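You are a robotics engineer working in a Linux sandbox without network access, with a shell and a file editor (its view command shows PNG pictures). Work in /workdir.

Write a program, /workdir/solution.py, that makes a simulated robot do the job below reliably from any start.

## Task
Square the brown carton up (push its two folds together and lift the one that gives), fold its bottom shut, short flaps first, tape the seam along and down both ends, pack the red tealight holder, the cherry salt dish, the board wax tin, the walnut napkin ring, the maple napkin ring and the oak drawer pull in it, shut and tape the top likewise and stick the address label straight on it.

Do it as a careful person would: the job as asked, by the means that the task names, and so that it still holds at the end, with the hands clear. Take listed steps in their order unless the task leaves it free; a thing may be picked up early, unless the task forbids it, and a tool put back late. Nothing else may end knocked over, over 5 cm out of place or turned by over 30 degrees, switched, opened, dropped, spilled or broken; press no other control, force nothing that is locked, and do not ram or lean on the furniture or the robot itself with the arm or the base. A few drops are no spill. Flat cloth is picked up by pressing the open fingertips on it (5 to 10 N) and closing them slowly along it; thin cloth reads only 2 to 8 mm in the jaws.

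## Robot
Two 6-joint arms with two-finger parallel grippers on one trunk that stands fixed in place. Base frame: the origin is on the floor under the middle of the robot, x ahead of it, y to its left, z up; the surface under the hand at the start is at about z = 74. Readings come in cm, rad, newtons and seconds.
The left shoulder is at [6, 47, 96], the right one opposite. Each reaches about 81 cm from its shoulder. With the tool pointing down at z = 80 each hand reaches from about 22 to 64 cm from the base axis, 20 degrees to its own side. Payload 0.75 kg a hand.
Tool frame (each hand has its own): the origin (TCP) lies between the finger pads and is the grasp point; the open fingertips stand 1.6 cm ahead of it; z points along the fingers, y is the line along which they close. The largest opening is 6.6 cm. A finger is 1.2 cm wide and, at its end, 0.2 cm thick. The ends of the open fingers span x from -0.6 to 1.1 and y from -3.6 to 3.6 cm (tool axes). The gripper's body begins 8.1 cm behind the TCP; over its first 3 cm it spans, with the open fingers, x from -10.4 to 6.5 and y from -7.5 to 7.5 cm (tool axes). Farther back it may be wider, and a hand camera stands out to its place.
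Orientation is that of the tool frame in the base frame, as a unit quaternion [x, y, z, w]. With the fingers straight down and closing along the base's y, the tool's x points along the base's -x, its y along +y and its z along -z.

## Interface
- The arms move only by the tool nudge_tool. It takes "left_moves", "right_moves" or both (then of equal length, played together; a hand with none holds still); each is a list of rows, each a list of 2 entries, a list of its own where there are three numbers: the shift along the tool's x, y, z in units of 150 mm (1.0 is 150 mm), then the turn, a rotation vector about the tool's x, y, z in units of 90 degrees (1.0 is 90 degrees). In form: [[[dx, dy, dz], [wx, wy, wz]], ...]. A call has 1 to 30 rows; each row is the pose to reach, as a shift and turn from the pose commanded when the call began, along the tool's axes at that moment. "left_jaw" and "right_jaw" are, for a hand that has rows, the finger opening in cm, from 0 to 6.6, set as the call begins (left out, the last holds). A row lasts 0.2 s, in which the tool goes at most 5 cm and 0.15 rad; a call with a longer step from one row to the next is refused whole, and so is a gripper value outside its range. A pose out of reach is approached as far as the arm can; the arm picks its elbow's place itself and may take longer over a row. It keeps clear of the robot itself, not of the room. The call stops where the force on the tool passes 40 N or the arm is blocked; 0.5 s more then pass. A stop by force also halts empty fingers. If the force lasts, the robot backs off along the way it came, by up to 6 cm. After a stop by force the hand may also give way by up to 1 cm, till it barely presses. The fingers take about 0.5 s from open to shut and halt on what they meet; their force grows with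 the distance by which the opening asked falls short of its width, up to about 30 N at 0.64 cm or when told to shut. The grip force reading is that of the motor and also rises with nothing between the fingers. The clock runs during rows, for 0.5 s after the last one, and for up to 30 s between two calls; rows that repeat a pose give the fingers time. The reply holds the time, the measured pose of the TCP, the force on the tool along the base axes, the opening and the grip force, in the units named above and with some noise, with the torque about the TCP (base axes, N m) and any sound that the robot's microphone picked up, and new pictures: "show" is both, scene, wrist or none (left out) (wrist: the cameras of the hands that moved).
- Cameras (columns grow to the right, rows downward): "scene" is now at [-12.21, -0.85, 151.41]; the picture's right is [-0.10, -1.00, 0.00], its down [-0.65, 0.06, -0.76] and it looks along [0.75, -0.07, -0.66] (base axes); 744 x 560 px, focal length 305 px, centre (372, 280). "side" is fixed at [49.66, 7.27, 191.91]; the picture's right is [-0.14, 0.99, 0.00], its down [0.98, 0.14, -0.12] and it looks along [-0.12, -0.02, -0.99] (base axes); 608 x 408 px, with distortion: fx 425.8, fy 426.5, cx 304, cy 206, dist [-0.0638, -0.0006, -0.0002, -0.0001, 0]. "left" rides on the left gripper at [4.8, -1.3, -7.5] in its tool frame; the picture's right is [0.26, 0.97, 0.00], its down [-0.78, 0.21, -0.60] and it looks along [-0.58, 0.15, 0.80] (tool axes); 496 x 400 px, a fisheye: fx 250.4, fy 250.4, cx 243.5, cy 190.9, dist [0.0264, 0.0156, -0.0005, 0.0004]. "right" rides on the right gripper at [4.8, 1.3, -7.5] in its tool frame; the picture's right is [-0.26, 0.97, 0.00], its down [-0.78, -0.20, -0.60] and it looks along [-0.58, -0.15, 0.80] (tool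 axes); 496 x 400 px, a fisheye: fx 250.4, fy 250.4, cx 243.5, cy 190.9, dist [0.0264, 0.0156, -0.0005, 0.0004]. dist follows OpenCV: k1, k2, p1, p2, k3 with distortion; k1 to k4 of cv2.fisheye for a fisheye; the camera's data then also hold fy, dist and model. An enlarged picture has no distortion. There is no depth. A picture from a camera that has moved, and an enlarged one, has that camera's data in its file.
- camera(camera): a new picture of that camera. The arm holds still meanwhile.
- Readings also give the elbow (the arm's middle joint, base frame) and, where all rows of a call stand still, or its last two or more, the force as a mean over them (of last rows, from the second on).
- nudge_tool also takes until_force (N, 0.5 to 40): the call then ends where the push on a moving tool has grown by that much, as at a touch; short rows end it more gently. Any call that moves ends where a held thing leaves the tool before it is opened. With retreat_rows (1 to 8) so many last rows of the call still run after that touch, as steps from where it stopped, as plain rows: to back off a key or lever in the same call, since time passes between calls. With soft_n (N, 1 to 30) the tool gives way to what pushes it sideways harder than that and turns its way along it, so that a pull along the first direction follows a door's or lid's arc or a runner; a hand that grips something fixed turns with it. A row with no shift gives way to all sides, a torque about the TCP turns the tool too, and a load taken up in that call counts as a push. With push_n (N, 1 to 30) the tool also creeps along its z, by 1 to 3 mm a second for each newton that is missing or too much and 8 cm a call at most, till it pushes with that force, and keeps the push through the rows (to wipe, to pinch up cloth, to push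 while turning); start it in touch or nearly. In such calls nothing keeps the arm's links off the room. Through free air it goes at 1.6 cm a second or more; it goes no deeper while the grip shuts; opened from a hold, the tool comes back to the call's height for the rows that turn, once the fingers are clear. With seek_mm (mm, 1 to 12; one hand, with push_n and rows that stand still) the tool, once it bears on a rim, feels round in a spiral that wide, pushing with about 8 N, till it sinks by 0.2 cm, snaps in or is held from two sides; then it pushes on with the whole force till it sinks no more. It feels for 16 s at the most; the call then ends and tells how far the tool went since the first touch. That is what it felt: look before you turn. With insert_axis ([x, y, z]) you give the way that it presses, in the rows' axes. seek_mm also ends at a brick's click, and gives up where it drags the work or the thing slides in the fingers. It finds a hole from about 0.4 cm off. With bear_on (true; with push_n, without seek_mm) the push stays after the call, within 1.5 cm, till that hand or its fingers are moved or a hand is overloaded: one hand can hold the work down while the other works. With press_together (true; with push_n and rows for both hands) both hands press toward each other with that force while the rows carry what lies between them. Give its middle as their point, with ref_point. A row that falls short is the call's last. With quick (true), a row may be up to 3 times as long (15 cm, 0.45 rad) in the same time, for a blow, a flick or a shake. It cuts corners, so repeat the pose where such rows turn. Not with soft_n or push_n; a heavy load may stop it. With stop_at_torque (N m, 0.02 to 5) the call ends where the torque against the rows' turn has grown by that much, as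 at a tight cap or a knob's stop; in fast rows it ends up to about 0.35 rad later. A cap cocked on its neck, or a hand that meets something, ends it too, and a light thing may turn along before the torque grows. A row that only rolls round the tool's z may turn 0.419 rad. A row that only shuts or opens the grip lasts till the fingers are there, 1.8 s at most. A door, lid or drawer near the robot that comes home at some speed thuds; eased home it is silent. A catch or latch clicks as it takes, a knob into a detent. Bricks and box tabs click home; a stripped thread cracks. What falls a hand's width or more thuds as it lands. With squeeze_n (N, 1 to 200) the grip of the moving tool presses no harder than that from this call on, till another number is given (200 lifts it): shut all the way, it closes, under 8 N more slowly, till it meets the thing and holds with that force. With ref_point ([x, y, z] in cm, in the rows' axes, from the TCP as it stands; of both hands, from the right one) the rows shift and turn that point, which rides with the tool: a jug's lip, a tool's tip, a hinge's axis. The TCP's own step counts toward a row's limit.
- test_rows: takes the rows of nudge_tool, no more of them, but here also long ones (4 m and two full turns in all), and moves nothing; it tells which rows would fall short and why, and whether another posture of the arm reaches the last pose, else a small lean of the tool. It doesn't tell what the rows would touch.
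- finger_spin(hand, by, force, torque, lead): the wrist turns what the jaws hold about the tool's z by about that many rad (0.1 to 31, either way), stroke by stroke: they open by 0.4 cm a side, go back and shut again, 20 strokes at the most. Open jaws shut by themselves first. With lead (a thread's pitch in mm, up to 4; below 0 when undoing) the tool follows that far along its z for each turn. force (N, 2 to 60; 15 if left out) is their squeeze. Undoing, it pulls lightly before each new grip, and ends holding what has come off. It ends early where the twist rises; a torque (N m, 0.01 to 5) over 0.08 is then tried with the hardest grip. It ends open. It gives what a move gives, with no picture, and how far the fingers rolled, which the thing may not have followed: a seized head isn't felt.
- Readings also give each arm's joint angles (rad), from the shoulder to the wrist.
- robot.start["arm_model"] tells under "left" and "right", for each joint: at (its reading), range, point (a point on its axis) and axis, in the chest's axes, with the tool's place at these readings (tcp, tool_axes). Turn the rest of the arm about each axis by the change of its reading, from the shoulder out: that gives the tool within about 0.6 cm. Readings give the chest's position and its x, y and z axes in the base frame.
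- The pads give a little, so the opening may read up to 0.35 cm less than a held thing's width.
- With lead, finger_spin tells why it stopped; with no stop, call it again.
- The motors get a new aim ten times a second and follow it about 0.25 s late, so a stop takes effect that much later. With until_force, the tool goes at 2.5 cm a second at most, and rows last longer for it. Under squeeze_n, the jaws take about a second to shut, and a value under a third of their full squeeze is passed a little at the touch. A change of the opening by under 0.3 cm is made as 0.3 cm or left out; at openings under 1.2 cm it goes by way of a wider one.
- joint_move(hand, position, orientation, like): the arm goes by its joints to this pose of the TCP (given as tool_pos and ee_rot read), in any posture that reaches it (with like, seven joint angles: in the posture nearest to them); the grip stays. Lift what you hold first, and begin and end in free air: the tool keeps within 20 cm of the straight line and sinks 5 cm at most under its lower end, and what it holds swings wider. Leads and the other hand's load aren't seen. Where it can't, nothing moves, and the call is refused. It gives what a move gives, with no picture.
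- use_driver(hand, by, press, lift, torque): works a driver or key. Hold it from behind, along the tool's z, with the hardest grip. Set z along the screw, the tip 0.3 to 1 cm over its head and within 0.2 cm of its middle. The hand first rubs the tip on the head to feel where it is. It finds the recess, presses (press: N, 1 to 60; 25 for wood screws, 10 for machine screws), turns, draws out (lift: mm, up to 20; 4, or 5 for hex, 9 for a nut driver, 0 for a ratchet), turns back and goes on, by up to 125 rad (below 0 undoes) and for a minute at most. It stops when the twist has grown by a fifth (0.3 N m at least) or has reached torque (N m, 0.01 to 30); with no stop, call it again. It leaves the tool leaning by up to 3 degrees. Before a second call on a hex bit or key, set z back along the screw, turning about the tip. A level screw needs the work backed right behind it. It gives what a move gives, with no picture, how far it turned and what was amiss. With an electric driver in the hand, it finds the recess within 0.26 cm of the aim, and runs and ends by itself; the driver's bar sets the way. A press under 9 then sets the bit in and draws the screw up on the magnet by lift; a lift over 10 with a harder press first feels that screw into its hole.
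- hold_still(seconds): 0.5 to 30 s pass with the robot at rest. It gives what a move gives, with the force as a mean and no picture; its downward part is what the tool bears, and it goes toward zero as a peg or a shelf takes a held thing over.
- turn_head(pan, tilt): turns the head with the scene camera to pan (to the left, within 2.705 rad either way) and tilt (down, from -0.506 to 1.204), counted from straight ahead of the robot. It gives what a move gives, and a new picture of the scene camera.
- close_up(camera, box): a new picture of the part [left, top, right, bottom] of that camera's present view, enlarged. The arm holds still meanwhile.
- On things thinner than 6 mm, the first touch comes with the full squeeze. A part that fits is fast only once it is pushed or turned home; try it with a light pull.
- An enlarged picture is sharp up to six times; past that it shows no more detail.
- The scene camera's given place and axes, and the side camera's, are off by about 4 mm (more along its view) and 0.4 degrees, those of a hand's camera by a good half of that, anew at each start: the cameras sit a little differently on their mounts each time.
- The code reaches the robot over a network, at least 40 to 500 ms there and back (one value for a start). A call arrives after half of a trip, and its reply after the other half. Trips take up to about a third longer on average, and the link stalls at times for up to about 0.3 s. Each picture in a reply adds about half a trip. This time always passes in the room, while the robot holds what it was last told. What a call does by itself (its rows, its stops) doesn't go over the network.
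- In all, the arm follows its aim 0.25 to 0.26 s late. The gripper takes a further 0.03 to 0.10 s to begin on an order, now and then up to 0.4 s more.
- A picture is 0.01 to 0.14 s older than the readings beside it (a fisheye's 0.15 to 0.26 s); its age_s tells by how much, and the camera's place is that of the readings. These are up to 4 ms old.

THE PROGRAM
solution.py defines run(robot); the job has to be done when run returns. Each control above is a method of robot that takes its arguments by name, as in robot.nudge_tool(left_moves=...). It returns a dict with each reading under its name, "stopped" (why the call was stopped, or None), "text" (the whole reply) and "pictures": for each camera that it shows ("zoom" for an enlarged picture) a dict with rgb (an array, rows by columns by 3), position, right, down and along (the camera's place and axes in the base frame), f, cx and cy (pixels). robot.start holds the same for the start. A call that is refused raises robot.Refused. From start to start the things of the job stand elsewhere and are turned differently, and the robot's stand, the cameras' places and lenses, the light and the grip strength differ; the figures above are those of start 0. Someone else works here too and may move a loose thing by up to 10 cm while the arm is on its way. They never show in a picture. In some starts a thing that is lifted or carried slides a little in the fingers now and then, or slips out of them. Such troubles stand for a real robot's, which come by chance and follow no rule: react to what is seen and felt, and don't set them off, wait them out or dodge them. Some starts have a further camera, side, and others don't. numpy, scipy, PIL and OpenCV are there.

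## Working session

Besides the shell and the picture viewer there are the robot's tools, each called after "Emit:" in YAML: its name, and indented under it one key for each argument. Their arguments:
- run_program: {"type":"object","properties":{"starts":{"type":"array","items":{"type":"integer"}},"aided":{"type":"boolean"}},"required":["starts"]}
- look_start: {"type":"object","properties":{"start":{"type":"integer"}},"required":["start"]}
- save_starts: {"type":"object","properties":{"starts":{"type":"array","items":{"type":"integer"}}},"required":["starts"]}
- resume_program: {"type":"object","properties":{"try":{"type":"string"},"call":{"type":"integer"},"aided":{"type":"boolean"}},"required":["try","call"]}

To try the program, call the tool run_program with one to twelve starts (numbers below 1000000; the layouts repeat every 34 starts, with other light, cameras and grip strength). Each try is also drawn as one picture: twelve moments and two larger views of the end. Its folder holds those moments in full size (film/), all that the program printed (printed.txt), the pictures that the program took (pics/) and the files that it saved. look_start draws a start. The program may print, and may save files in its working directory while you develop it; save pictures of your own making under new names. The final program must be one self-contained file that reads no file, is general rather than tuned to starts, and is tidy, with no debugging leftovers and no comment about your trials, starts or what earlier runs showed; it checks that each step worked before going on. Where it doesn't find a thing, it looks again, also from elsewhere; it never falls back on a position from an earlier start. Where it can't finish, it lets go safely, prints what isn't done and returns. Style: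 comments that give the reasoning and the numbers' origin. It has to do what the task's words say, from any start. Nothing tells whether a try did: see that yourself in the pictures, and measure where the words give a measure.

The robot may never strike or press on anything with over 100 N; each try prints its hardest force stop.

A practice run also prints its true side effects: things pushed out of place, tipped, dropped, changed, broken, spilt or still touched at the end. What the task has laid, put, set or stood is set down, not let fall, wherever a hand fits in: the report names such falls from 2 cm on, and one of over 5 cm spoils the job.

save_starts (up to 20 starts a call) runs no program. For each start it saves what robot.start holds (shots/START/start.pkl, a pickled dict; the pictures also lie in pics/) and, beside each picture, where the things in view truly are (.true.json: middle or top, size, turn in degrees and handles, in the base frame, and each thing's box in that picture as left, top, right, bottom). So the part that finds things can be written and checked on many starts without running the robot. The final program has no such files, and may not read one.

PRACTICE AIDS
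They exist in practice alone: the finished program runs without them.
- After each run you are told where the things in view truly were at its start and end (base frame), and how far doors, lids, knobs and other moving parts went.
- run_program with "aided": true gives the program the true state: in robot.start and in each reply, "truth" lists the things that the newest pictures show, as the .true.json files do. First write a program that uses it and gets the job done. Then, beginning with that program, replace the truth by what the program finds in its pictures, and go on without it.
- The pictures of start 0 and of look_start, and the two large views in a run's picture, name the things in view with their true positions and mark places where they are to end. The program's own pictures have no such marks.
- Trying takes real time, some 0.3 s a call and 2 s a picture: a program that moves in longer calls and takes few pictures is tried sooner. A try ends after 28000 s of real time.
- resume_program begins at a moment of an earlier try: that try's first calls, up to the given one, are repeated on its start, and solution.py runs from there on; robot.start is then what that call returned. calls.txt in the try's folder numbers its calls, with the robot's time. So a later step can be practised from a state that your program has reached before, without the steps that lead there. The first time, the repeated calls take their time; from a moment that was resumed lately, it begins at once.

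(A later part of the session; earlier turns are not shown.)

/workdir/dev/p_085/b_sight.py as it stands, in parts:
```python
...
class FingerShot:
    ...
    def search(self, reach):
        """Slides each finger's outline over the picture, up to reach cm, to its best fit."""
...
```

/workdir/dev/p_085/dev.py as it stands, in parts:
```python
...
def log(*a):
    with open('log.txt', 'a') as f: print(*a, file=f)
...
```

Emit:
run_program:
  starts: [1,2,5,7,9,10]
  aided: true

```text
start 1: the program ran to its end; ended at 317 s after 150 calls; force stops 0; side effects: none; picture: runs/089_start1/film.png
truly, at the start (base frame, cm): brown carton middle [46.4, 7.9, 74.2], turned -90.0 degrees; red tealight holder middle [68.3, 32.9, 76.9], turned -138.0 degrees; brown carton inside top [42.0, 7.8, 82.3], turned -90.0 degrees; cherry salt dish middle [50.1, 39.9, 76.7], turned -138.0 degrees; board wax tin middle [61.8, 27.0, 76.3], turned -138.0 degrees; walnut napkin ring middle [56.6, 45.8, 76.7], turned -138.0 degrees; maple napkin ring middle [55.9, 33.4, 76.7], turned -138.0 degrees; oak drawer pull middle [62.5, 39.4, 76.9], turned -138.0 degrees; address label middle [51.2, -45.9, 81.5], turned -92.0 degrees; brown carton back bottom flap middle [37.4, -8.2, 75.1], turned to 0.0 degrees (shut 90.0, open 0.0); brown carton front bottom flap middle [37.3, 7.8, 74.2], turned to 0.0 degrees (shut 90.0, open 0.0); brown carton left bottom flap middle [37.7, 10.8, 74.8], turned to 0.0 degrees (shut 90.0, open 0.0); brown carton back wall middle [46.5, -8.1, 75.1], turned to 178.0 degrees (shut 90.0, open 0.0); brown carton left wall middle [46.4, 10.9, 74.8], turned to 2.0 degrees (shut 90.0, open 0.0); order board middle [59.2, 36.4, 74.6],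 turned -138.0 degrees; brown carton back top flap middle [55.6, -8.1, 75.1], turned to 0.0 degrees (shut 90.0, open 0.0)
truly, at the end (base frame, cm): brown carton middle [30.5, -8.2, 87.1], turned -34.0 degrees; red tealight holder middle [68.3, 32.9, 76.9], turned -138.0 degrees; brown carton inside top [35.0, -1.4, 91.6], turned -34.0 degrees; cherry salt dish middle [50.1, 39.9, 76.7], turned -138.0 degrees; board wax tin middle [61.8, 27.0, 76.3], turned -138.0 degrees; walnut napkin ring middle [56.6, 45.8, 76.7], turned -138.0 degrees; maple napkin ring middle [55.9, 33.4, 76.7], turned -138.0 degrees; oak drawer pull middle [62.5, 39.4, 76.9], turned -138.0 degrees; address label middle [51.2, -45.9, 81.5], turned -92.0 degrees; brown carton front bottom flap middle [30.5, -8.2, 96.3], turned to 0.1 degrees (shut 90.0, open 0.0); label feeder middle [54.5, -46.0, 77.7], turned -92.0 degrees; brown carton left bottom flap middle [26.2, 4.6, 95.9], turned to 0.0 degrees (shut 90.0, open 0.0); red tape gun middle [47.8, -27.6, 76.9], turned -2.0 degrees; brown carton right bottom flap middle [44.7, -7.9, 95.9], turned to -0.0 degrees (shut 90.0, open 0.0); brown carton back bottom flap middle [40.4, 4.8, 96.3], turned to 0.4 degrees (shut 90.0, open 0.0); brown carton left wall middle [26.2, 4.6, 87.1], turned to 86.5 degrees (shut 90.0, open 0.0)
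truly, parts that move: brown carton back bottom flap turns from 90 (shut) to 0 (open) degrees: 0 at the start, -5.4 to 0.6 on the way, 0.4 at the end; brown carton front bottom flap turns from 90 (shut) to 0 (open) degrees: 0 at the start, 0 to 0.1 on the way, 0.1 at the end; brown carton left bottom flap turns from 90 (shut) to 0 (open) degrees: 0 at the start, 0 to 0 on the way, 0 at the end; brown carton back wall turns from 90 (shut) to 0 (open) degrees: 178 at the start, 45 to 178 on the way, 93.5 at the end; brown carton left wall turns from 90 (shut) to 0 (open) degrees: 2 at the start, 2 to 135 on the way, 86.5 at the end; brown carton back top flap turns from 90 (shut) to 0 (open) degrees: 0 at the start, 0 to 0.3 on the way, 0.3 at the end; brown carton left top flap turns from 90 (shut) to 0 (open) degrees: 0 at the start, 0 to 0 on the way, 0 at the end; brown carton front top flap turns from 90 (shut) to 0 (open) degrees: 0 at the start, 0 to 0 on the way, 0 at the end
Trouble with squaring the carton up: deliberate at arc 86.
The carton is packed, taped and labelled.

start 2: the program ran to its end; ended at 306 s after 162 calls; force stops 2, the hardest at 40 N; side effects: order dish is still touched; picture: runs/089_start2/film.png
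truly, at the start (base frame, cm): brown carton middle [47.5, 6.7, 74.2], turned -99.0 degrees; red tealight holder middle [54.6, 38.9, 76.9], turned -88.0 degrees; brown carton inside top [43.1, 7.4, 82.3], turned -99.0 degrees; cherry salt dish middle [37.6, 29.3, 76.7], turned -88.0 degrees; board wax tin middle [55.0, 30.1, 76.3], turned -88.0 degrees; walnut napkin ring middle [37.2, 38.1, 76.7], turned -88.0 degrees; maple napkin ring middle [46.3, 29.7, 76.7], turned -88.0 degrees; oak drawer pull middle [45.9, 38.5, 76.9], turned -88.0 degrees; address label middle [56.0, -47.8, 81.5], turned -126.0 degrees; brown carton back bottom flap middle [36.1, -7.7, 75.1], turned to 0.0 degrees (shut 90.0, open 0.0); brown carton back wall middle [45.1, -9.1, 75.1], turned to 178.0 degrees (shut 90.0, open 0.0); order board middle [46.1, 34.1, 74.6], turned -88.0 degrees; brown carton front bottom flap middle [38.4, 8.1, 74.2], turned to 0.0 degrees (shut 90.0, open 0.0); brown carton left bottom flap middle [39.3, 11.0, 74.8], turned to 0.0 degrees (shut 90.0, open 0.0); brown carton back top flap middle [54.1, -10.5, 75.1], turned to 0.0 degrees (shut 90.0, open 0.0); brown carton left wall middle [47.9, 9.7, 74.8], turned to 2.0 degrees (shut 90.0, open 0.0)
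truly, at the end (base frame, cm): brown carton middle [40.3, 16.0, 74.9], turned -84.0 degrees; red tealight holder middle [54.6, 38.9, 76.9], turned -88.0 degrees; brown carton inside top [36.0, 15.0, 83.0], turned -84.0 degrees; cherry salt dish middle [24.5, 45.8, 104.3], turned -159.0 degrees; board wax tin middle [55.0, 30.1, 76.3], turned -88.0 degrees; walnut napkin ring middle [37.2, 38.1, 76.7], turned -88.0 degrees; maple napkin ring middle [46.3, 30.0, 76.7], turned -88.0 degrees; oak drawer pull middle [45.9, 38.5, 76.9], turned -88.0 degrees; address label middle [56.0, -47.8, 81.5], turned -126.0 degrees; brown carton left bottom flap middle [31.2, 18.7, 79.0], turned to 0.2 degrees (shut 90.0, open 0.0); order board middle [46.1, 34.1, 74.6], turned -88.0 degrees; red tape gun middle [43.3, -28.1, 76.9], turned -7.0 degrees; brown carton left wall middle [39.9, 19.7, 79.0], turned to 26.4 degrees (shut 90.0, open 0.0); brown carton front bottom flap middle [31.3, 15.0, 74.9], turned to 0.9 degrees (shut 90.0, open 0.0); brown carton left top flap middle [48.6, 20.7, 79.0], turned to 0.2 degrees (shut 90.0, open 0.0); label feeder middle [58.6, -49.7, 77.7], turned -126.0 degrees
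truly, parts that move: brown carton back bottom flap turns from 90 (shut) to 0 (open) degrees: 0 at the start, 0 to 0.2 on the way, 0.2 at the end; brown carton back wall turns from 90 (shut) to 0 (open) degrees: 178 at the start, 88.8 to 178 on the way, 153.6 at the end; brown carton front bottom flap turns from 90 (shut) to 0 (open) degrees: 0 at the start, 0 to 0.9 on the way, 0.9 at the end; brown carton left bottom flap turns from 90 (shut) to 0 (open) degrees: 0 at the start, 0 to 0.2 on the way, 0.2 at the end; brown carton back top flap turns from 90 (shut) to 0 (open) degrees: 0 at the start, 0 to 0.2 on the way, 0.2 at the end; brown carton left wall turns from 90 (shut) to 0 (open) degrees: 2 at the start, 2 to 91.2 on the way, 26.4 at the end; brown carton left top flap turns from 90 (shut) to 0 (open) degrees: 0 at the start, 0 to 0.2 on the way, 0.2 at the end; brown carton front top flap turns from 90 (shut) to 0 (open) degrees: 0 at the start, 0 to 0.8 on the way, 0.8 at the end
Trouble with squaring the carton up: deliberate at arc 86.
Trouble with squaring the carton up: the carton isn't where or how it should be.
Trouble with squaring the carton up: stopped in row 4 (left hand): the force on the tool passed its limit at 40 N (the readings are from after the stop); the commanded pose is now the measured one.
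Trouble with squaring the carton up: stopped in row 7 (left hand): the force on the tool passed its limit at 40 N (the readings are from after the stop); the commanded pose is now the measured one.
Not done: squaring the carton up; standing it bottom up.

start 5: the program ran to its end; ended at 258 s after 114 calls; force stops 0; side effects: none; picture: runs/089_start5/film.png
truly, at the start (base frame, cm): brown carton middle [42.3, 10.5, 74.2], turned -74.0 degrees; red tealight holder middle [46.3, 31.6, 76.9], turned 86.0 degrees; brown carton inside top [38.0, 9.3, 82.3], turned -74.0 degrees; cherry salt dish middle [64.3, 39.1, 76.7], turned 86.0 degrees; board wax tin middle [47.0, 40.4, 76.3], turned 86.0 degrees; walnut napkin ring middle [63.6, 30.3, 76.7], turned 86.0 degrees; maple napkin ring middle [55.6, 39.7, 76.7], turned 86.0 degrees; oak drawer pull middle [55.0, 31.0, 76.9], turned 86.0 degrees; address label middle [51.6, -45.1, 81.5], turned -105.0 degrees; brown carton back bottom flap middle [38.0, -7.4, 75.1], turned to 0.0 degrees (shut 90.0, open 0.0); brown carton front bottom flap middle [33.6, 8.0, 74.2], turned to 0.0 degrees (shut 90.0, open 0.0); brown carton left wall middle [41.5, 13.4, 74.8], turned to 2.0 degrees (shut 90.0, open 0.0); brown carton left bottom flap middle [33.1, 11.0, 74.8], turned to 0.0 degrees (shut 90.0, open 0.0); brown carton left top flap middle [49.9, 15.9, 74.8], turned to 0.0 degrees (shut 90.0, open 0.0); order board middle [55.3, 35.3, 74.6], turned 86.0 degrees; brown carton back wall middle [46.8, -4.8, 75.1], turned to 178.0 degrees (shut 90.0, open 0.0)
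truly, at the end (base frame, cm): brown carton middle [29.9, -7.8, 87.1], turned -34.0 degrees; red tealight holder middle [46.3, 31.6, 76.9], turned 86.0 degrees; brown carton inside top [34.4, -1.0, 91.6], turned -34.0 degrees; cherry salt dish middle [64.3, 39.1, 76.7], turned 86.0 degrees; board wax tin middle [47.0, 40.4, 76.3], turned 86.0 degrees; walnut napkin ring middle [63.6, 30.3, 76.7], turned 86.0 degrees; maple napkin ring middle [55.6, 39.7, 76.7], turned 86.0 degrees; oak drawer pull middle [55.0, 31.0, 76.9], turned 86.0 degrees; address label middle [51.6, -45.1, 81.5], turned -105.0 degrees; brown carton front bottom flap middle [29.9, -7.8, 96.3], turned to 0.1 degrees (shut 90.0, open 0.0); brown carton left bottom flap middle [25.6, 4.9, 95.9], turned to 0.0 degrees (shut 90.0, open 0.0); label feeder middle [54.8, -45.9, 77.7], turned -105.0 degrees; brown carton right bottom flap middle [44.2, -7.6, 95.9], turned to 0.0 degrees (shut 90.0, open 0.0); brown carton back bottom flap middle [39.9, 5.1, 96.3], turned to 0.3 degrees (shut 90.0, open 0.0); red tape gun middle [50.1, -27.2, 76.9], turned -5.0 degrees; brown carton left wall middle [25.6, 4.9, 87.1], turned to 86.0 degrees (shut 90.0, open 0.0)
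truly, parts that move: brown carton back bottom flap turns from 90 (shut) to 0 (open) degrees: 0 at the start, -5.1 to 0.6 on the way, 0.3 at the end; brown carton front bottom flap turns from 90 (shut) to 0 (open) degrees: 0 at the start, 0 to 0.1 on the way, 0.1 at the end; brown carton left wall turns from 90 (shut) to 0 (open) degrees: 2 at the start, 2 to 108.3 on the way, 86 at the end; brown carton left bottom flap turns from 90 (shut) to 0 (open) degrees: 0 at the start, 0 to 0 on the way, 0 at the end; brown carton left top flap turns from 90 (shut) to 0 (open) degrees: 0 at the start, 0 to 0 on the way, 0 at the end; brown carton back wall turns from 90 (shut) to 0 (open) degrees: 178 at the start, 45 to 178 on the way, 94 at the end; brown carton front top flap turns from 90 (shut) to 0 (open) degrees: 0 at the start, 0 to 0 on the way, 0 at the end; brown carton right bottom flap turns from 90 (shut) to 0 (open) degrees: -0 at the start, -0 to -0 on the way, 0 at the end
Trouble with squaring the carton up: deliberate at 105.
The carton is packed, taped and labelled.

start 7: the program ran to its end; ended at 440 s after 201 calls; force stops 0; side effects: carton right bottom is still touched; picture: runs/089_start7/film.png
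truly, at the start (base frame, cm): red tealight holder middle [58.1, 25.1, 76.9], turned 170.0 degrees; brown carton inside top [41.4, 5.4, 82.3], turned -92.0 degrees; cherry salt dish middle [52.5, 43.8, 76.7], turned 170.0 degrees; board wax tin middle [49.4, 26.7, 76.3], turned 170.0 degrees; walnut napkin ring middle [61.2, 42.2, 76.7], turned 170.0 degrees; maple napkin ring middle [51.0, 35.2, 76.7], turned 170.0 degrees; oak drawer pull middle [59.6, 33.7, 76.9], turned 170.0 degrees; address label middle [47.3, -46.3, 81.5], turned -95.0 degrees; brown carton back bottom flap middle [36.3, -10.5, 75.1], turned to 0.0 degrees (shut 90.0, open 0.0); brown carton front bottom flap middle [36.8, 5.5, 74.2], turned to 0.0 degrees (shut 90.0, open 0.0); brown carton left bottom flap middle [37.2, 8.5, 74.8], turned to 0.0 degrees (shut 90.0, open 0.0); brown carton back wall middle [45.5, -10.8, 75.1], turned to 178.0 degrees (shut 90.0, open 0.0); brown carton left wall middle [46.0, 8.2, 74.8], turned to 2.0 degrees (shut 90.0, open 0.0); order board middle [55.3, 34.4, 74.6], turned 170.0 degrees; brown carton left top flap middle [54.7, 8.0, 74.8], turned to 0.0 degrees (shut 90.0, open 0.0); brown carton back top flap middle [54.6, -11.0, 75.1], turned to 0.0 degrees (shut 90.0, open 0.0)
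truly, at the end (base frame, cm): red tealight holder middle [59.1, 26.6, 76.9], turned 158.0 degrees; brown carton inside top [31.3, 17.5, 82.3], turned -104.0 degrees; cherry salt dish middle [57.3, 46.0, 76.7], turned 159.0 degrees; board wax tin middle [50.9, 29.8, 76.3], turned 159.0 degrees; walnut napkin ring middle [65.5, 42.7, 76.7], turned 158.0 degrees; maple napkin ring middle [54.1, 37.9, 76.7], turned 159.0 degrees; oak drawer pull middle [62.3, 34.7, 76.9], turned 158.0 degrees; address label middle [47.3, -46.3, 81.5], turned -95.0 degrees; brown carton left bottom flap middle [28.3, 23.0, 79.1], turned to 0.0 degrees (shut 90.0, open 0.0); brown carton left wall middle [36.8, 20.8, 79.1], turned to 34.9 degrees (shut 90.0, open 0.0); label feeder middle [50.5, -46.6, 77.7], turned -95.0 degrees; red tape gun middle [43.4, -28.5, 76.9], turned -10.0 degrees; brown carton front bottom flap middle [26.8, 18.6, 74.2], turned to 0.6 degrees (shut 90.0, open 0.0); brown carton left top flap middle [45.3, 18.6, 79.0], turned to 1.2 degrees (shut 90.0, open 0.0); brown carton back bottom flap middle [23.6, 5.9, 83.7], turned to 0.2 degrees (shut 90.0, open 0.0)
truly, parts that move: brown carton back bottom flap turns from 90 (shut) to 0 (open) degrees: 0 at the start, 0 to 0.2 on the way, 0.2 at the end; brown carton front bottom flap turns from 90 (shut) to 0 (open) degrees: 0 at the start, 0 to 0.7 on the way, 0.6 at the end; brown carton left bottom flap turns from 90 (shut) to 0 (open) degrees: 0 at the start, 0 to 0 on the way, 0 at the end; brown carton back wall turns from 90 (shut) to 0 (open) degrees: 178 at the start, 91.2 to 178 on the way, 145.1 at the end; brown carton left wall turns from 90 (shut) to 0 (open) degrees: 2 at the start, 2 to 88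 on the way, 34.9 at the end; brown carton left top flap turns from 90 (shut) to 0 (open) degrees: 0 at the start, 0 to 5 on the way, 1.2 at the end; brown carton back top flap turns from 90 (shut) to 0 (open) degrees: 0 at the start, 0 to 0.3 on the way, 0.3 at the end; brown carton front top flap turns from 90 (shut) to 0 (open) degrees: 0 at the start, 0 to 1.3 on the way, 0.6 at the end
Trouble with squaring the carton up: deliberate at arc 86.
Trouble with squaring the carton up: the carton isn't where or how it should be.
Trouble with standing it bottom up: the fingers missed the flap.
Trouble with standing it bottom up: the fingers missed the flap.
Trouble with standing it bottom up: the left wrist would flip near [49. -4. 96.].
Trouble with standing it bottom up: the carton isn't where or how it should be.
Not done: standing it bottom up.

start 9: the program ran to its end; ended at 275 s after 134 calls; force stops 0; side effects: none; picture: runs/089_start9/film.png
truly, at the start (base frame, cm): brown carton middle [42.8, 8.9, 74.2], turned -101.0 degrees; red tealight holder middle [50.5, 34.1, 76.9], turned 100.0 degrees; brown carton inside top [38.4, 9.8, 82.3], turned -101.0 degrees; cherry salt dish middle [66.1, 45.8, 76.7], turned 100.0 degrees; board wax tin middle [48.9, 42.8, 76.3], turned 100.0 degrees; walnut napkin ring middle [67.6, 37.1, 76.7], turned 100.0 degrees; maple napkin ring middle [57.5, 44.3, 76.7], turned 100.0 degrees; oak drawer pull middle [59.0, 35.6, 76.9], turned 100.0 degrees; address label middle [57.6, -47.2, 81.5], turned -80.0 degrees; brown carton back bottom flap middle [30.7, -5.0, 75.1], turned to 0.0 degrees (shut 90.0, open 0.0); brown carton back wall middle [39.6, -6.8, 75.1], turned to 178.0 degrees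 (shut 90.0, open 0.0); brown carton front bottom flap middle [33.8, 10.7, 74.2], turned to 0.0 degrees (shut 90.0, open 0.0); brown carton left bottom flap middle [34.8, 13.6, 74.8], turned to 0.0 degrees (shut 90.0, open 0.0); brown carton left wall middle [43.4, 11.9, 74.8], turned to 2.0 degrees (shut 90.0, open 0.0); brown carton back top flap middle [48.6, -8.6, 75.1], turned to 0.0 degrees (shut 90.0, open 0.0); brown carton front top flap middle [51.8, 7.1, 74.2], turned to 0.0 degrees (shut 90.0, open 0.0)
truly, at the end (base frame, cm): brown carton middle [38.2, 9.9, 74.2], turned -90.0 degrees; red tealight holder middle [50.5, 34.1, 76.9], turned 100.0 degrees; brown carton inside top [33.7, 9.9, 82.3], turned -90.0 degrees; cherry salt dish middle [66.1, 45.8, 76.7], turned 100.0 degrees; board wax tin middle [48.9, 42.8, 76.3], turned 100.0 degrees; walnut napkin ring middle [67.6, 37.1, 76.7], turned 100.0 degrees; maple napkin ring middle [57.5, 44.3, 76.7], turned 100.0 degrees; oak drawer pull middle [59.0, 35.6, 76.9], turned 100.0 degrees; address label middle [57.6, -47.2, 81.5], turned -80.0 degrees; red tape gun middle [48.6, -29.7, 76.9], turned -5.0 degrees; brown carton left bottom flap middle [29.4, 13.4, 77.4], turned to 0.4 degrees (shut 90.0, open 0.0); brown carton left wall middle [38.2, 13.5, 77.4], turned to 20.8 degrees (shut 90.0, open 0.0); order board middle [58.3, 39.9, 74.6], turned 100.0 degrees; brown carton right bottom flap middle [29.6, -8.7, 77.1], turned to 0.9 degrees (shut 90.0, open 0.0); label feeder middle [60.8, -46.7, 77.7], turned -80.0 degrees
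truly, parts that move: brown carton back bottom flap turns from 90 (shut) to 0 (open) degrees: 0 at the start, 0 to 0.1 on the way, 0.1 at the end; brown carton back wall turns from 90 (shut) to 0 (open) degrees: 178 at the start, 97.7 to 178 on the way, 159.2 at the end; brown carton front bottom flap turns from 90 (shut) to 0 (open) degrees: 0 at the start, 0 to 0.6 on the way, 0.6 at the end; brown carton left bottom flap turns from 90 (shut) to 0 (open) degrees: 0 at the start, 0 to 0.4 on the way, 0.4 at the end; brown carton left wall turns from 90 (shut) to 0 (open) degrees: 2 at the start, 2 to 82.3 on the way, 20.8 at the end; brown carton back top flap turns from 90 (shut) to 0 (open) degrees: 0 at the start, -0.1 to 0 on the way, -0.1 at the end; brown carton front top flap turns from 90 (shut) to 0 (open) degrees: 0 at the start, 0 to 1 on the way, 1 at the end; brown carton left top flap turns from 90 (shut) to 0 (open) degrees: 0 at the start, 0 to 0.1 on the way, 0.1 at the end
Trouble with squaring the carton up: deliberate at arc 70.
Trouble with standing it bottom up: the fingers missed the flap.
Trouble with standing it bottom up: a hand fell short of its way.
Trouble with standing it bottom up: a hand fell short of its way.
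Trouble with standing it bottom up: a hand fell short of its way.
Not done: standing it bottom up.

start 10: the program ran to its end; ended at 284 s after 140 calls; force stops 0; side effects: none; picture: runs/089_start10/film.png
truly, at the start (base frame, cm): red tealight holder middle [60.0, 30.0, 76.9], turned -144.0 degrees; brown carton inside top [41.8, 6.4, 82.3], turned -105.0 degrees; cherry salt dish middle [42.7, 39.0, 76.7], turned -144.0 degrees; board wax tin middle [52.9, 24.9, 76.3], turned -144.0 degrees; walnut napkin ring middle [49.8, 44.1, 76.7], turned -144.0 degrees; maple napkin ring middle [47.8, 31.9, 76.7], turned -144.0 degrees; oak drawer pull middle [54.9, 37.1, 76.9], turned -144.0 degrees; address label middle [44.9, -47.7, 81.5], turned -124.0 degrees; brown carton back bottom flap middle [33.1, -7.8, 75.1], turned to 0.0 degrees (shut 90.0, open 0.0); brown carton back wall middle [42.0, -10.2, 75.1], turned to 178.0 degrees (shut 90.0, open 0.0); brown carton front bottom flap middle [37.3, 7.6, 74.2], turned to 0.0 degrees (shut 90.0, open 0.0); brown carton left bottom flap middle [38.4, 10.4, 74.8], turned to 0.0 degrees (shut 90.0, open 0.0); brown carton left wall middle [46.9, 8.2, 74.8], turned to 2.0 degrees (shut 90.0, open 0.0); brown carton back top flap middle [50.8, -12.6, 75.1], turned to 0.0 degrees (shut 90.0, open 0.0); brown carton front top flap middle [54.9, 2.9, 74.2], turned to 0.0 degrees (shut 90.0, open 0.0); brown carton left top flap middle [55.3, 5.9, 74.8], turned to 0.0 degrees (shut 90.0, open 0.0)
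truly, at the end (base frame, cm): brown carton middle [35.6, 9.2, 74.2], turned -88.0 degrees; red tealight holder middle [60.0, 30.0, 76.9], turned -144.0 degrees; brown carton inside top [31.2, 9.1, 82.3], turned -88.0 degrees; cherry salt dish middle [42.7, 39.0, 76.7], turned -144.0 degrees; board wax tin middle [52.9, 24.9, 76.3], turned -144.0 degrees; walnut napkin ring middle [49.8, 44.1, 76.7], turned -144.0 degrees; maple napkin ring middle [47.8, 31.9, 76.7], turned -144.0 degrees; oak drawer pull middle [54.9, 37.1, 76.9], turned -144.0 degrees; address label middle [44.9, -47.7, 81.5], turned -124.0 degrees; label feeder middle [47.7, -49.6, 77.7], turned -124.0 degrees; red tape gun middle [44.6, -29.3, 76.9], turned -8.0 degrees; order board middle [51.4, 34.5, 74.6], turned -144.0 degrees; brown carton left bottom flap middle [26.8, 12.3, 76.9], turned to 0.1 degrees (shut 90.0, open 0.0); brown carton left wall middle [35.5, 12.6, 76.9], turned to 16.9 degrees (shut 90.0, open 0.0); brown carton right bottom flap middle [27.5, -9.8, 76.5], turned to 0.5 degrees (shut 90.0, open 0.0)
truly, parts that move: brown carton back bottom flap turns from 90 (shut) to 0 (open) degrees: 0 at the start, 0 to 0 on the way, 0 at the end; brown carton back wall turns from 90 (shut) to 0 (open) degrees: 178 at the start, 99.1 to 178 on the way, 163.1 at the end; brown carton front bottom flap turns from 90 (shut) to 0 (open) degrees: 0 at the start, 0 to 0.8 on the way, 0.8 at the end; brown carton left bottom flap turns from 90 (shut) to 0 (open) degrees: 0 at the start, 0 to 0.1 on the way, 0.1 at the end; brown carton left wall turns from 90 (shut) to 0 (open) degrees: 2 at the start, 2 to 80.9 on the way, 16.9 at the end; brown carton back top flap turns from 90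 (shut) to 0 (open) degrees: 0 at the start, 0 to 0.1 on the way, 0.1 at the end; brown carton front top flap turns from 90 (shut) to 0 (open) degrees: 0 at the start, 0 to 0.5 on the way, 0.5 at the end; brown carton left top flap turns from 90 (shut) to 0 (open) degrees: 0 at the start, 0 to 0.1 on the way, 0.1 at the end
Trouble with squaring the carton up: deliberate at arc 70.
Trouble with standing it bottom up: the fingers missed the flap.
Trouble with standing it bottom up: a hand fell short of its way.
Trouble with standing it bottom up: a hand fell short of its way.
Trouble with standing it bottom up: a hand fell short of its way.
Not done: standing it bottom up.
```

```bash
cd /workdir; for s in 2 7 9 10 1; do echo "--- $s"; sed -n '/RETRY/,$p' runs/089_start$s/log.txt | cut -c1-170 | head -14; done
```

```text
--- 2
RETRY [90] deliberate at arc 86 ['g', 'run', 'open_up', 'lf']
[90] x | l tip=37.9,17.2,78.3 e=-0.1,-0.2,0.1 F=3,-0,-3 w=0.0 | r tip=37.5,-6.9,90.1 e=-0.5,0.4,0.1 F=-5,-6,13 w=0.0
C 39.2,5.3,8.3 y-84 t0 w91 t l0 r-0 fnan bnan
  [96] seen 39.5,5.7,-96.8,70.0 [0 0 0 0] fit 0.13 | C 30.8,9.6,0.2 y-87 t0 w36 t l0 rnan fnan bnan
  [97] seen 39.0,5.4,-87.6,2.0 [0 0 0 0] fit 0.29 | C 30.8,9.6,0.2 y-87 t0 w36 t l0 rnan fnan bnan
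  [99] seen 38.9,6.0,-87.9,2.0 [0 0 0 0] fit 0.32 | C 30.8,9.6,0.2 y-87 t0 w36 t l0 rnan fnan bnan
  [102] seen 36.3,2.1,-89.3,2.0 [0 0 0 0] fit 0.46 | C 30.8,9.6,0.2 y-87 t0 w36 t l0 rnan fnan bnan
place [ 36.31   2.12 -89.26] [  3.    -1.   -18.74] room 2.4
  [108] seen 42.9,1.2,-107.2,2.0 [0 0 0 0] fit 0.65 | C 37.2,11.4,0.2 y73 t0 w3 t lnan rnan fnan bnan
place [  42.88    1.21 -107.24] [0. 0. 0.] room 2.0
touch 5 [0.01 0.02]
  [115] met 0.68: h 0.31,0.81 span 38.02 lw 4/0 yaw -107
  [116] F18 2: h 0.35,0.86 span 37.95 lw 5/0 yaw -107
  [117] F18 7: h 0.38,2.32 span 37.84 lw 10/0 yaw -107
--- 7
RETRY [82] deliberate at arc 86 ['g', 'run', 'open_up', 'lf']
[82] x | l tip=37.8,17.3,78.5 e=-0.2,-0.3,0.2 F=3,-1,-3 w=0.0 | r tip=38.2,-7.2,90.1 e=0.2,-0.2,0.0 F=-1,-4,10 w=0.0
C 38.0,4.6,8.3 y-89 t0 w88 t l0 rnan fnan b0
  [88] seen 39.0,0.9,-90.4,25.0 [0 0 0 0] fit 0.32 | C 29.5,7.3,0.2 y89 t0 w33 t lnan rnan fnan bnan
  [89] seen 38.9,1.0,-90.4,25.0 [0 0 0 0] fit 0.32 | C 29.5,7.3,0.2 y89 t0 w33 t lnan rnan fnan bnan
  [91] seen 36.2,0.1,-90.5,2.0 [0 0 0 0] fit 0.39 | C 29.5,7.3,0.2 y89 t0 w33 t lnan rnan fnan bnan
place [ 36.19   0.07 -90.54] [ 0.    2.   -5.46] room 2.2
  [97] seen 38.5,2.4,-97.0,2.0 [0 0 0 0] fit 0.71 | C 31.0,10.9,0.2 y83 t0 w2 t lnan rnan fnan bnan
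place [ 38.48   2.45 -97.  ] [0. 0. 0.] room 2.1
touch 5 [ 0.01 -0.02]
  [104] met 0.65: h 0.30,0.70 span 38.09 lw 4/0 yaw -97
  [105] F18 2: h 0.33,0.76 span 37.96 lw 4/0 yaw -97
  [106] F18 7: h 0.35,2.24 span 37.87 lw 10/0 yaw -97
  [107] F18 14: h 0.37,4.36 span 37.49 lw 18/0 yaw -97
--- 9
RETRY [75] deliberate at arc 70 ['g', 'run', 'open_up', 'lf']
[75] x | l tip=37.8,15.9,77.0 e=-0.2,-0.1,-0.0 F=4,0,-5 w=0.0 | r tip=38.2,-12.4,89.3 e=0.2,-0.2,0.2 F=-2,-6,6 w=0.0
C 38.0,1.8,9.6 y-89 t8 w81 t l0 rnan fnan b0
  [81] seen 37.9,3.6,-90.0,25.0 [0 0 0 0] fit 0.37 | C 30.1,10.9,0.2 y-90 t0 w21 t lnan rnan fnan bnan
  [82] seen 38.4,3.3,-90.2,21.4 [0 0 0 0] fit 0.67 | C 30.1,10.9,0.2 y-90 t0 w21 t lnan rnan fnan bnan
  [85] arc 50: h 1.03,12.73 span 32.43 lw 21/0 yaw -90
  [86] arc 70: h 3.52,14.96 span 28.04 lw 21/0 yaw -90
  [87] arc 86: h 4.82,14.99 span 24.68 lw 21/0 yaw -90
  [90] arc 140: h 28.26,9.91 span 39.87 lw 21/0 yaw -90
  [95] seen 38.4,9.6,-90.1,90.0 [0 0 0 0] fit 0.12 | C 30.0,9.9,0.2 y-90 t0 w21 t lnan rnan fnan bnan
  [96] seen 28.4,22.9,-135.0,85.7 [0 0 0 0] fit 0.18 | C 30.0,9.9,0.2 y-90 t0 w21 t lnan rnan fnan bnan
  [98] seen 41.9,-5.1,-89.2,86.0 [0 0 0 0] fit 0.28 | C 30.0,9.9,0.2 y-90 t0 w21 t lnan rnan fnan bnan
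  [101] seen 47.7,8.9,-104.2,95.0 [0 0 0 0] fit 0.41 | C 30.0,9.9,0.2 y-90 t0 w21 t lnan rnan fnan bnan
== square at call 101
--- 10
RETRY [81] deliberate at arc 70 ['g', 'run', 'open_up', 'lf']
[81] x | l tip=38.1,15.8,76.8 e=0.1,0.3,-0.1 F=4,3,-4 w=0.0 | r tip=38.1,-13.0,89.2 e=0.1,-0.2,0.0 F=-2,-6,5 w=0.0
C 38.5,1.6,9.5 y-88 t8 w79 t l0 rnan fnan bnan
  [87] seen 35.0,2.0,-89.1,25.0 [0 0 0 0] fit 0.37 | C 27.5,9.8,0.2 y-89 t0 w17 t lnan rnan fnan bnan
  [88] seen 35.4,2.2,-89.2,22.0 [0 0 0 0] fit 0.39 | C 27.5,9.8,0.2 y-89 t0 w17 t lnan rnan fnan bnan
  [91] arc 50: h 1.13,12.76 span 32.40 lw 17/0 yaw -88
  [92] arc 70: h 3.61,14.97 span 28.26 lw 17/0 yaw -88
  [93] arc 86: h 4.87,14.98 span 24.91 lw 17/0 yaw -88
  [96] arc 140: h 28.55,9.66 span 40.00 lw 17/0 yaw -88
  [101] seen 38.4,5.6,-89.2,89.0 [0 0 0 0] fit 0.13 | C 27.4,8.9,0.2 y-88 t0 w17 t lnan rnan fnan bnan
  [102] seen 29.5,20.7,-55.0,91.2 [0 0 0 0] fit 0.22 | C 27.4,8.9,0.2 y-88 t0 w17 t lnan rnan fnan bnan
  [104] seen 38.6,-6.3,-88.8,87.3 [0 0 0 0] fit 0.29 | C 27.4,8.9,0.2 y-88 t0 w17 t lnan rnan fnan bnan
  [107] seen 35.2,10.9,-87.2,97.5 [0 0 0 0] fit 0.41 | C 27.4,8.9,0.2 y-88 t0 w17 t lnan rnan fnan bnan
== square at call 107
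--- 1
RETRY [82] deliberate at arc 86 ['g', 'run', 'open_up', 'lf']
[82] x | l tip=37.9,16.4,78.3 e=-0.1,-0.0,0.0 F=2,1,-3 w=0.0 | r tip=37.7,-8.0,90.1 e=-0.2,0.2,0.0 F=-4,-5,10 w=0.0
C 39.8,4.0,8.3 y-85 t0 w89 t l0 rnan fnan bnan
  [88] seen 37.5,1.0,-89.4,2.0 [0 0 0 0] fit 0.38 | C 31.0,8.2,0.2 y-89 t0 w33 t lnan rnan fnan bnan
place [ 37.46   1.   -89.41] [0. 0. 0.] room 2.0
touch 5 [-0.02  0.  ]
  [95] met 0.65: h 0.30,0.77 span 37.86 lw 33/0 yaw -89
  [96] F18 2: h 0.46,1.06 span 34.27 lw 34/0 yaw -88
  [99] seen 37.8,0.2,-89.2,2.0 [0 0 0 0] fit 0.36 | C 30.9,7.3,0.2 y-88 t0 w34 t lnan rnan fnan bnan
place [ 37.78   0.21 -89.19] [0. 0. 0.] room 1.3
touch 5 [-0.01  0.01]
  [106] met 0.56: h 0.30,0.70 span 37.88 lw 34/0 yaw -88
  [107] F18 2: h 0.43,1.00 span 34.27 lw 34/0 yaw -87
  [110] seen 37.5,-0.5,-89.3,2.0 [0 0 0 0] fit 0.34 | C 30.8,6.6,0.2 y-87 t0 w34 t lnan rnan fnan bnan
```

```bash
cd /workdir; for s in 2 7; do echo "--- $s"; sed -n '/RETRY/,$p' runs/089_start$s/log.txt | cut -c1-150 | sed -n 15,32p; done; echo; grep -h "seen " runs/087_*/log.txt | awk '{for(i=1;i<=NF;i++) if($i=="fit") print $(i+1)}' | sort | awk '{a[NR]=$1} END{print a[1],a[3],a[6],a[12],a[int(NR/4)],a[int(NR/2)],a[NR]}'
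```

```text
--- 2
  [118] F18 14: h 0.41,4.48 span 37.55 lw 18/0 yaw -107
  [119] F16 22: h 0.42,6.56 span 37.08 lw 26/0 yaw -107
  [120] F14 33: h 0.46,9.56 span 36.01 lw 39/1 yaw -107
  [121] arc 50: h 0.70,12.90 span 33.63 lw 57/1 yaw -98
  [122] arc 70: h 3.31,15.03 span 28.73 lw 84/8 yaw -90
  [123] arc 86: h 4.65,15.11 span 25.37 lw 87/0 yaw -90
  [126] arc 140: h 28.33,9.88 span 44.39 lw 26/4 yaw -84
  [131] seen 36.4,3.0,-85.3,90.0 [0 0 0 0] fit 0.14 | C 32.2,15.1,0.9 y-84 t4 w26 t l0 rnan fnan bnan
  [132] seen 39.2,15.0,-90.0,92.3 [0 0 0 0] fit 0.15 | C 32.2,15.1,0.9 y-84 t4 w26 t l0 rnan fnan bnan
  [134] seen 64.8,-7.0,-101.8,90.0 [0 0 0 0] fit 0.20 | C 32.2,15.1,0.9 y-84 t4 w26 t l0 rnan fnan bnan
  [137] seen 41.5,6.3,-76.3,87.8 [0 0 0 0] fit 0.33 | C 32.2,15.1,0.9 y-84 t4 w26 t l0 rnan fnan bnan
RETRY [137] the carton isn't where or how it should be ['g', 'run', 'see_carton']
[137] x | l tip=25.1,44.1,102.4 e=0.1,0.1,0.0 F=3,0,0 w=6.61 | r tip=24.9,-44.2,102.3 e=-0.1,-0.2,-0.1 F=2,1,-0 w=0.0
C 32.2,15.1,0.9 y-84 t4 w26 t l0 rnan fnan bnan
  [141] seen 41.4,8.9,-85.5,25.0 [0 0 0 0] fit 0.45 | C 32.2,15.1,0.9 y-84 t4 w26 t l0 rnan fnan bnan
  [142] seen 41.3,8.8,-85.6,25.6 [0 0 0 0] fit 0.45 | C 32.2,15.1,0.9 y-84 t4 w26 t l0 rnan fnan bnan
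  [145] stopped: stopped in row 4 (left hand): the force on the tool passed its limit at 40 N (the readings are from after the stop); the commanded po
RETRY [145] stopped in row 4 (left hand): the force on the tool passed its limit at 40 N (the readings are from after the stop); the commanded pose is
--- 7
  [108] F16 22: h 0.37,6.61 span 37.00 lw 27/0 yaw -97
  [109] F14 33: h 0.39,9.51 span 35.93 lw 39/0 yaw -97
  [110] arc 50: h 0.74,12.81 span 33.61 lw 57/1 yaw -94
  [111] arc 70: h 3.46,14.96 span 28.69 lw 84/9 yaw -90
  [112] arc 86: h 4.69,15.17 span 25.48 lw 87/2 yaw -91
  [115] arc 140: h 28.39,9.63 span 43.86 lw 62/7 yaw -106
  [120] seen 38.3,8.9,-95.9,90.3 [0 0 0 0] fit 0.12 | C 28.2,20.7,0.2 y73 t0 w40 t l1 rnan fnan bnan
  [121] seen 37.5,7.4,-107.0,91.4 [0 0 0 0] fit 0.23 | C 28.2,20.7,0.2 y73 t0 w40 t l1 rnan fnan bnan
  [123] seen 37.5,7.1,-106.8,89.4 [0 0 0 0] fit 0.23 | C 28.2,20.7,0.2 y73 t0 w40 t l1 rnan fnan bnan
  [126] seen 45.3,7.0,-103.6,93.2 [0 0 0 0] fit 0.32 | C 28.2,20.7,0.2 y73 t0 w40 t l1 rnan fnan bnan
RETRY [126] the carton isn't where or how it should be ['g', 'run', 'see_carton']
[126] x | l tip=25.0,44.0,102.4 e=0.0,0.0,0.0 F=2,-0,0 w=6.56 | r tip=24.8,-44.0,102.2 e=-0.1,0.0,-0.2 F=2,-0,1 w=0.0
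C 28.2,20.7,0.2 y73 t0 w40 t l1 rnan fnan bnan
  [130] seen 34.8,3.6,-89.1,2.0 [0 0 0 0] fit 0.18 | C 28.2,20.7,0.2 y73 t0 w40 t l1 rnan fnan bnan
  [131] seen 33.2,11.9,-106.8,50.0 [0 0 0 0] fit 0.39 | C 28.2,20.7,0.2 y73 t0 w40 t l1 rnan fnan bnan
  [132] seen 34.1,12.5,-107.2,42.5 [0 0 0 0] fit 0.57 | C 28.2,20.7,0.2 y73 t0 w40 t l1 rnan fnan bnan
  [135] arc 50: h 0.74,12.77 span 33.06 lw 36/0 yaw -105
  [136] arc 70: h 3.49,14.89 span 28.22 lw 36/0 yaw -105

0.40 0.40 0.42 0.42 0.49 0.62 0.79
```

```bash
cd /workdir; for d in runs/087_* runs/089_start5 runs/089_start1; do echo -n "${d#*start}: "; grep -A2 "arc 86" $d/log.txt | tail -3 | sed -e 's/\[[0-9]*\]//; s/\[0 0 0 0\]//; s/|.*//' | tr -d '\n' | cut -c1-190; echo; done; grep -c . runs/089_start2/log.txt; grep "arc\|F1" runs/089_start2/log.txt | head -8 | cut -c1-100
```

```text
15:    arc 86: h 4.70,16.40 span 25.67 lw 90/0 yaw -82   arc 140: h 28.34,11.87 span 51.59 lw 135/0 yaw -80   seen 40.6,-1.7,-80.3,90.6  fit 0.60 

16:    arc 86: h 4.78,16.34 span 25.91 lw 87/0 yaw -89   arc 140: h 28.36,11.90 span 43.78 lw 135/0 yaw -90   seen 38.6,6.2,-89.7,93.0  fit 0.69 

18:    arc 86: h 4.75,16.36 span 25.82 lw 88/0 yaw -91   arc 140: h 28.30,11.89 span 50.50 lw 135/0 yaw -91   seen 38.0,-1.3,-91.7,92.0  fit 0.68 

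20:    arc 86: h 4.68,16.37 span 25.83 lw 88/0 yaw -85   arc 140: h 28.30,11.89 span 59.72 lw 135/0 yaw -82   seen 40.5,-10.6,-82.3,92.7  fit 0.59 

23:    arc 86: h 4.77,16.37 span 25.93 lw 87/0 yaw -85   arc 140: h 28.30,11.91 span 52.74 lw 135/0 yaw -85   seen 40.1,-2.4,-87.2,90.0  fit 0.63 

26:    arc 86: h 4.73,16.36 span 25.66 lw 89/0 yaw -84   arc 140: h 28.08,11.83 span 43.42 lw 135/0 yaw -86   seen 40.3,7.8,-87.5,93.0  fit 0.64 

28:    arc 86: h 4.69,16.39 span 25.94 lw 88/0 yaw -85   arc 140: h 28.24,11.86 span 52.69 lw 135/0 yaw -85   seen 40.4,-2.3,-86.6,90.9  fit 0.68 

29:    arc 86: h 4.76,16.34 span 25.84 lw 87/0 yaw -88   arc 140: h 28.18,11.91 span 55.87 lw 135/0 yaw -88   seen 39.0,-7.3,-89.5,93.0  fit 0.71 

3:    arc 86: h 4.75,16.38 span 25.70 lw 90/0 yaw -81   arc 140: h 28.39,11.14 span 45.48 lw 135/0 yaw -80   seen 40.6,6.8,-82.4,93.2  fit 0.69 

31:    arc 86: h 4.76,16.35 span 25.65 lw 89/0 yaw -85   arc 140: h 28.32,11.87 span 44.37 lw 135/0 yaw -86   seen 40.1,7.1,-88.2,90.0  fit 0.57 

32:    arc 86: h 4.76,16.38 span 25.66 lw 88/0 yaw -88   arc 140: h 28.28,11.92 span 42.11 lw 135/0 yaw -88   seen 38.9,8.3,-89.1,91.4  fit 0.62 

33:    arc 86: h 4.72,16.38 span 25.74 lw 88/0 yaw -85   arc 140: h 28.25,11.94 span 46.63 lw 135/0 yaw -85   seen 39.7,3.8,-85.9,90.0  fit 0.52 

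5:    arc 86: h 4.73,16.36 span 25.99 lw 86/0 yaw -89   arc 140: h 28.26,11.93 span 42.71 lw 87/0 yaw -90   seen 38.7,7.6,-89.7,93.0  fit 0.66 

1:    arc 86: h 4.81,16.36 span 25.55 lw 89/0 yaw -89   arc 140: h 28.31,11.87 span 42.89 lw 135/0 yaw -90   seen 38.8,7.8,-90.0,93.3  fit 0.66 

60
  [83] F18 2: h 0.38,0.86 span 38.06 lw 2/0 yaw -109
  [84] F18 7: h 0.41,2.11 span 38.02 lw 7/0 yaw -109
  [85] F18 14: h 0.46,4.06 span 37.81 lw 14/0 yaw -108
  [86] F16 22: h 0.48,6.45 span 37.37 lw 23/0 yaw -109
  [87] F14 33: h 0.47,9.36 span 36.48 lw 35/0 yaw -109
  [88] arc 50: h 0.62,12.92 span 34.41 lw 53/1 yaw -96
  [89] arc 70: h 3.28,15.65 span 29.53 lw 81/8 yaw -84
  [90] arc 86: h 4.74,16.39 span 25.41 lw 91/0 yaw -84
```

```bash
cd /workdir; python3 - <<'E'
import glob,re,collections,numpy as np
D=collections.defaultdict(list)
for f in glob.glob('runs/08[3-8]_*/log.txt'):
    step='seen'; names='seen square stand tape1 over shunt spread p1 p2 p3 p4 p5 pack tape2 home label end'.split(); k=0
    for l in open(f):
        if l.startswith('== '):
            w=l.split()[1]; step=names[names.index(w)+1] if w in names else w; k=0
        m=re.search(r'seen ([-\d.,]+) \[([-\d ]+)\] fit ([\d.]+)',l)
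        if m:
            st=[float(x) for x in m[1].split(',')]; fl=[int(x) for x in m[2].split()]
            key=(step, 'flat' if st[3]<15 else 'shut' if min(fl)>80 else 'short' if fl[1]>70 else 'open')
            D[key].append(float(m[3]))
for k,v in sorted(D.items()): print(k,len(v),np.sort(v)[:7],np.median(v))
E
```

```text
('label', 'shut') 19 [0.41 0.42 0.42 0.42 0.43 0.43 0.43] 0.45
('over', 'open') 22 [0.6  0.64 0.64 0.66 0.68 0.68 0.69] 0.705
('over', 'shut') 15 [0.1  0.11 0.21 0.21 0.24 0.39 0.41] 0.41
('p1', 'open') 12 [0.59 0.64 0.64 0.66 0.66 0.67 0.67] 0.67
('p4', 'open') 1 [0.71] 0.71
('seen', 'flat') 52 [0.58 0.59 0.59 0.59 0.59 0.59 0.59] 0.705
('shunt', 'open') 22 [0.65 0.68 0.68 0.69 0.69 0.69 0.69] 0.71
('spread', 'open') 15 [0.67 0.68 0.69 0.7  0.72 0.73 0.73] 0.73
('square', 'flat') 62 [0.58 0.58 0.59 0.59 0.59 0.59 0.6 ] 0.7
('square', 'open') 52 [0.52 0.57 0.59 0.59 0.6  0.6  0.61] 0.66
('stand', 'open') 52 [0.58 0.6  0.6  0.61 0.61 0.61 0.61] 0.64
('tape1', 'open') 44 [0.6  0.64 0.65 0.65 0.65 0.66 0.66] 0.7
('tape1', 'short') 71 [0.4  0.41 0.41 0.42 0.42 0.43 0.44] 0.5
('tape1', 'shut') 207 [0.29 0.3  0.31 0.31 0.31 0.33 0.33] 0.45
('tape2', 'open') 15 [0.6  0.62 0.62 0.62 0.64 0.64 0.64] 0.66
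('tape2', 'short') 20 [0.58 0.59 0.59 0.6  0.6  0.61 0.61] 0.62
('tape2', 'shut') 60 [0.31 0.33 0.36 0.37 0.4  0.42 0.42] 0.46499999999999997
```

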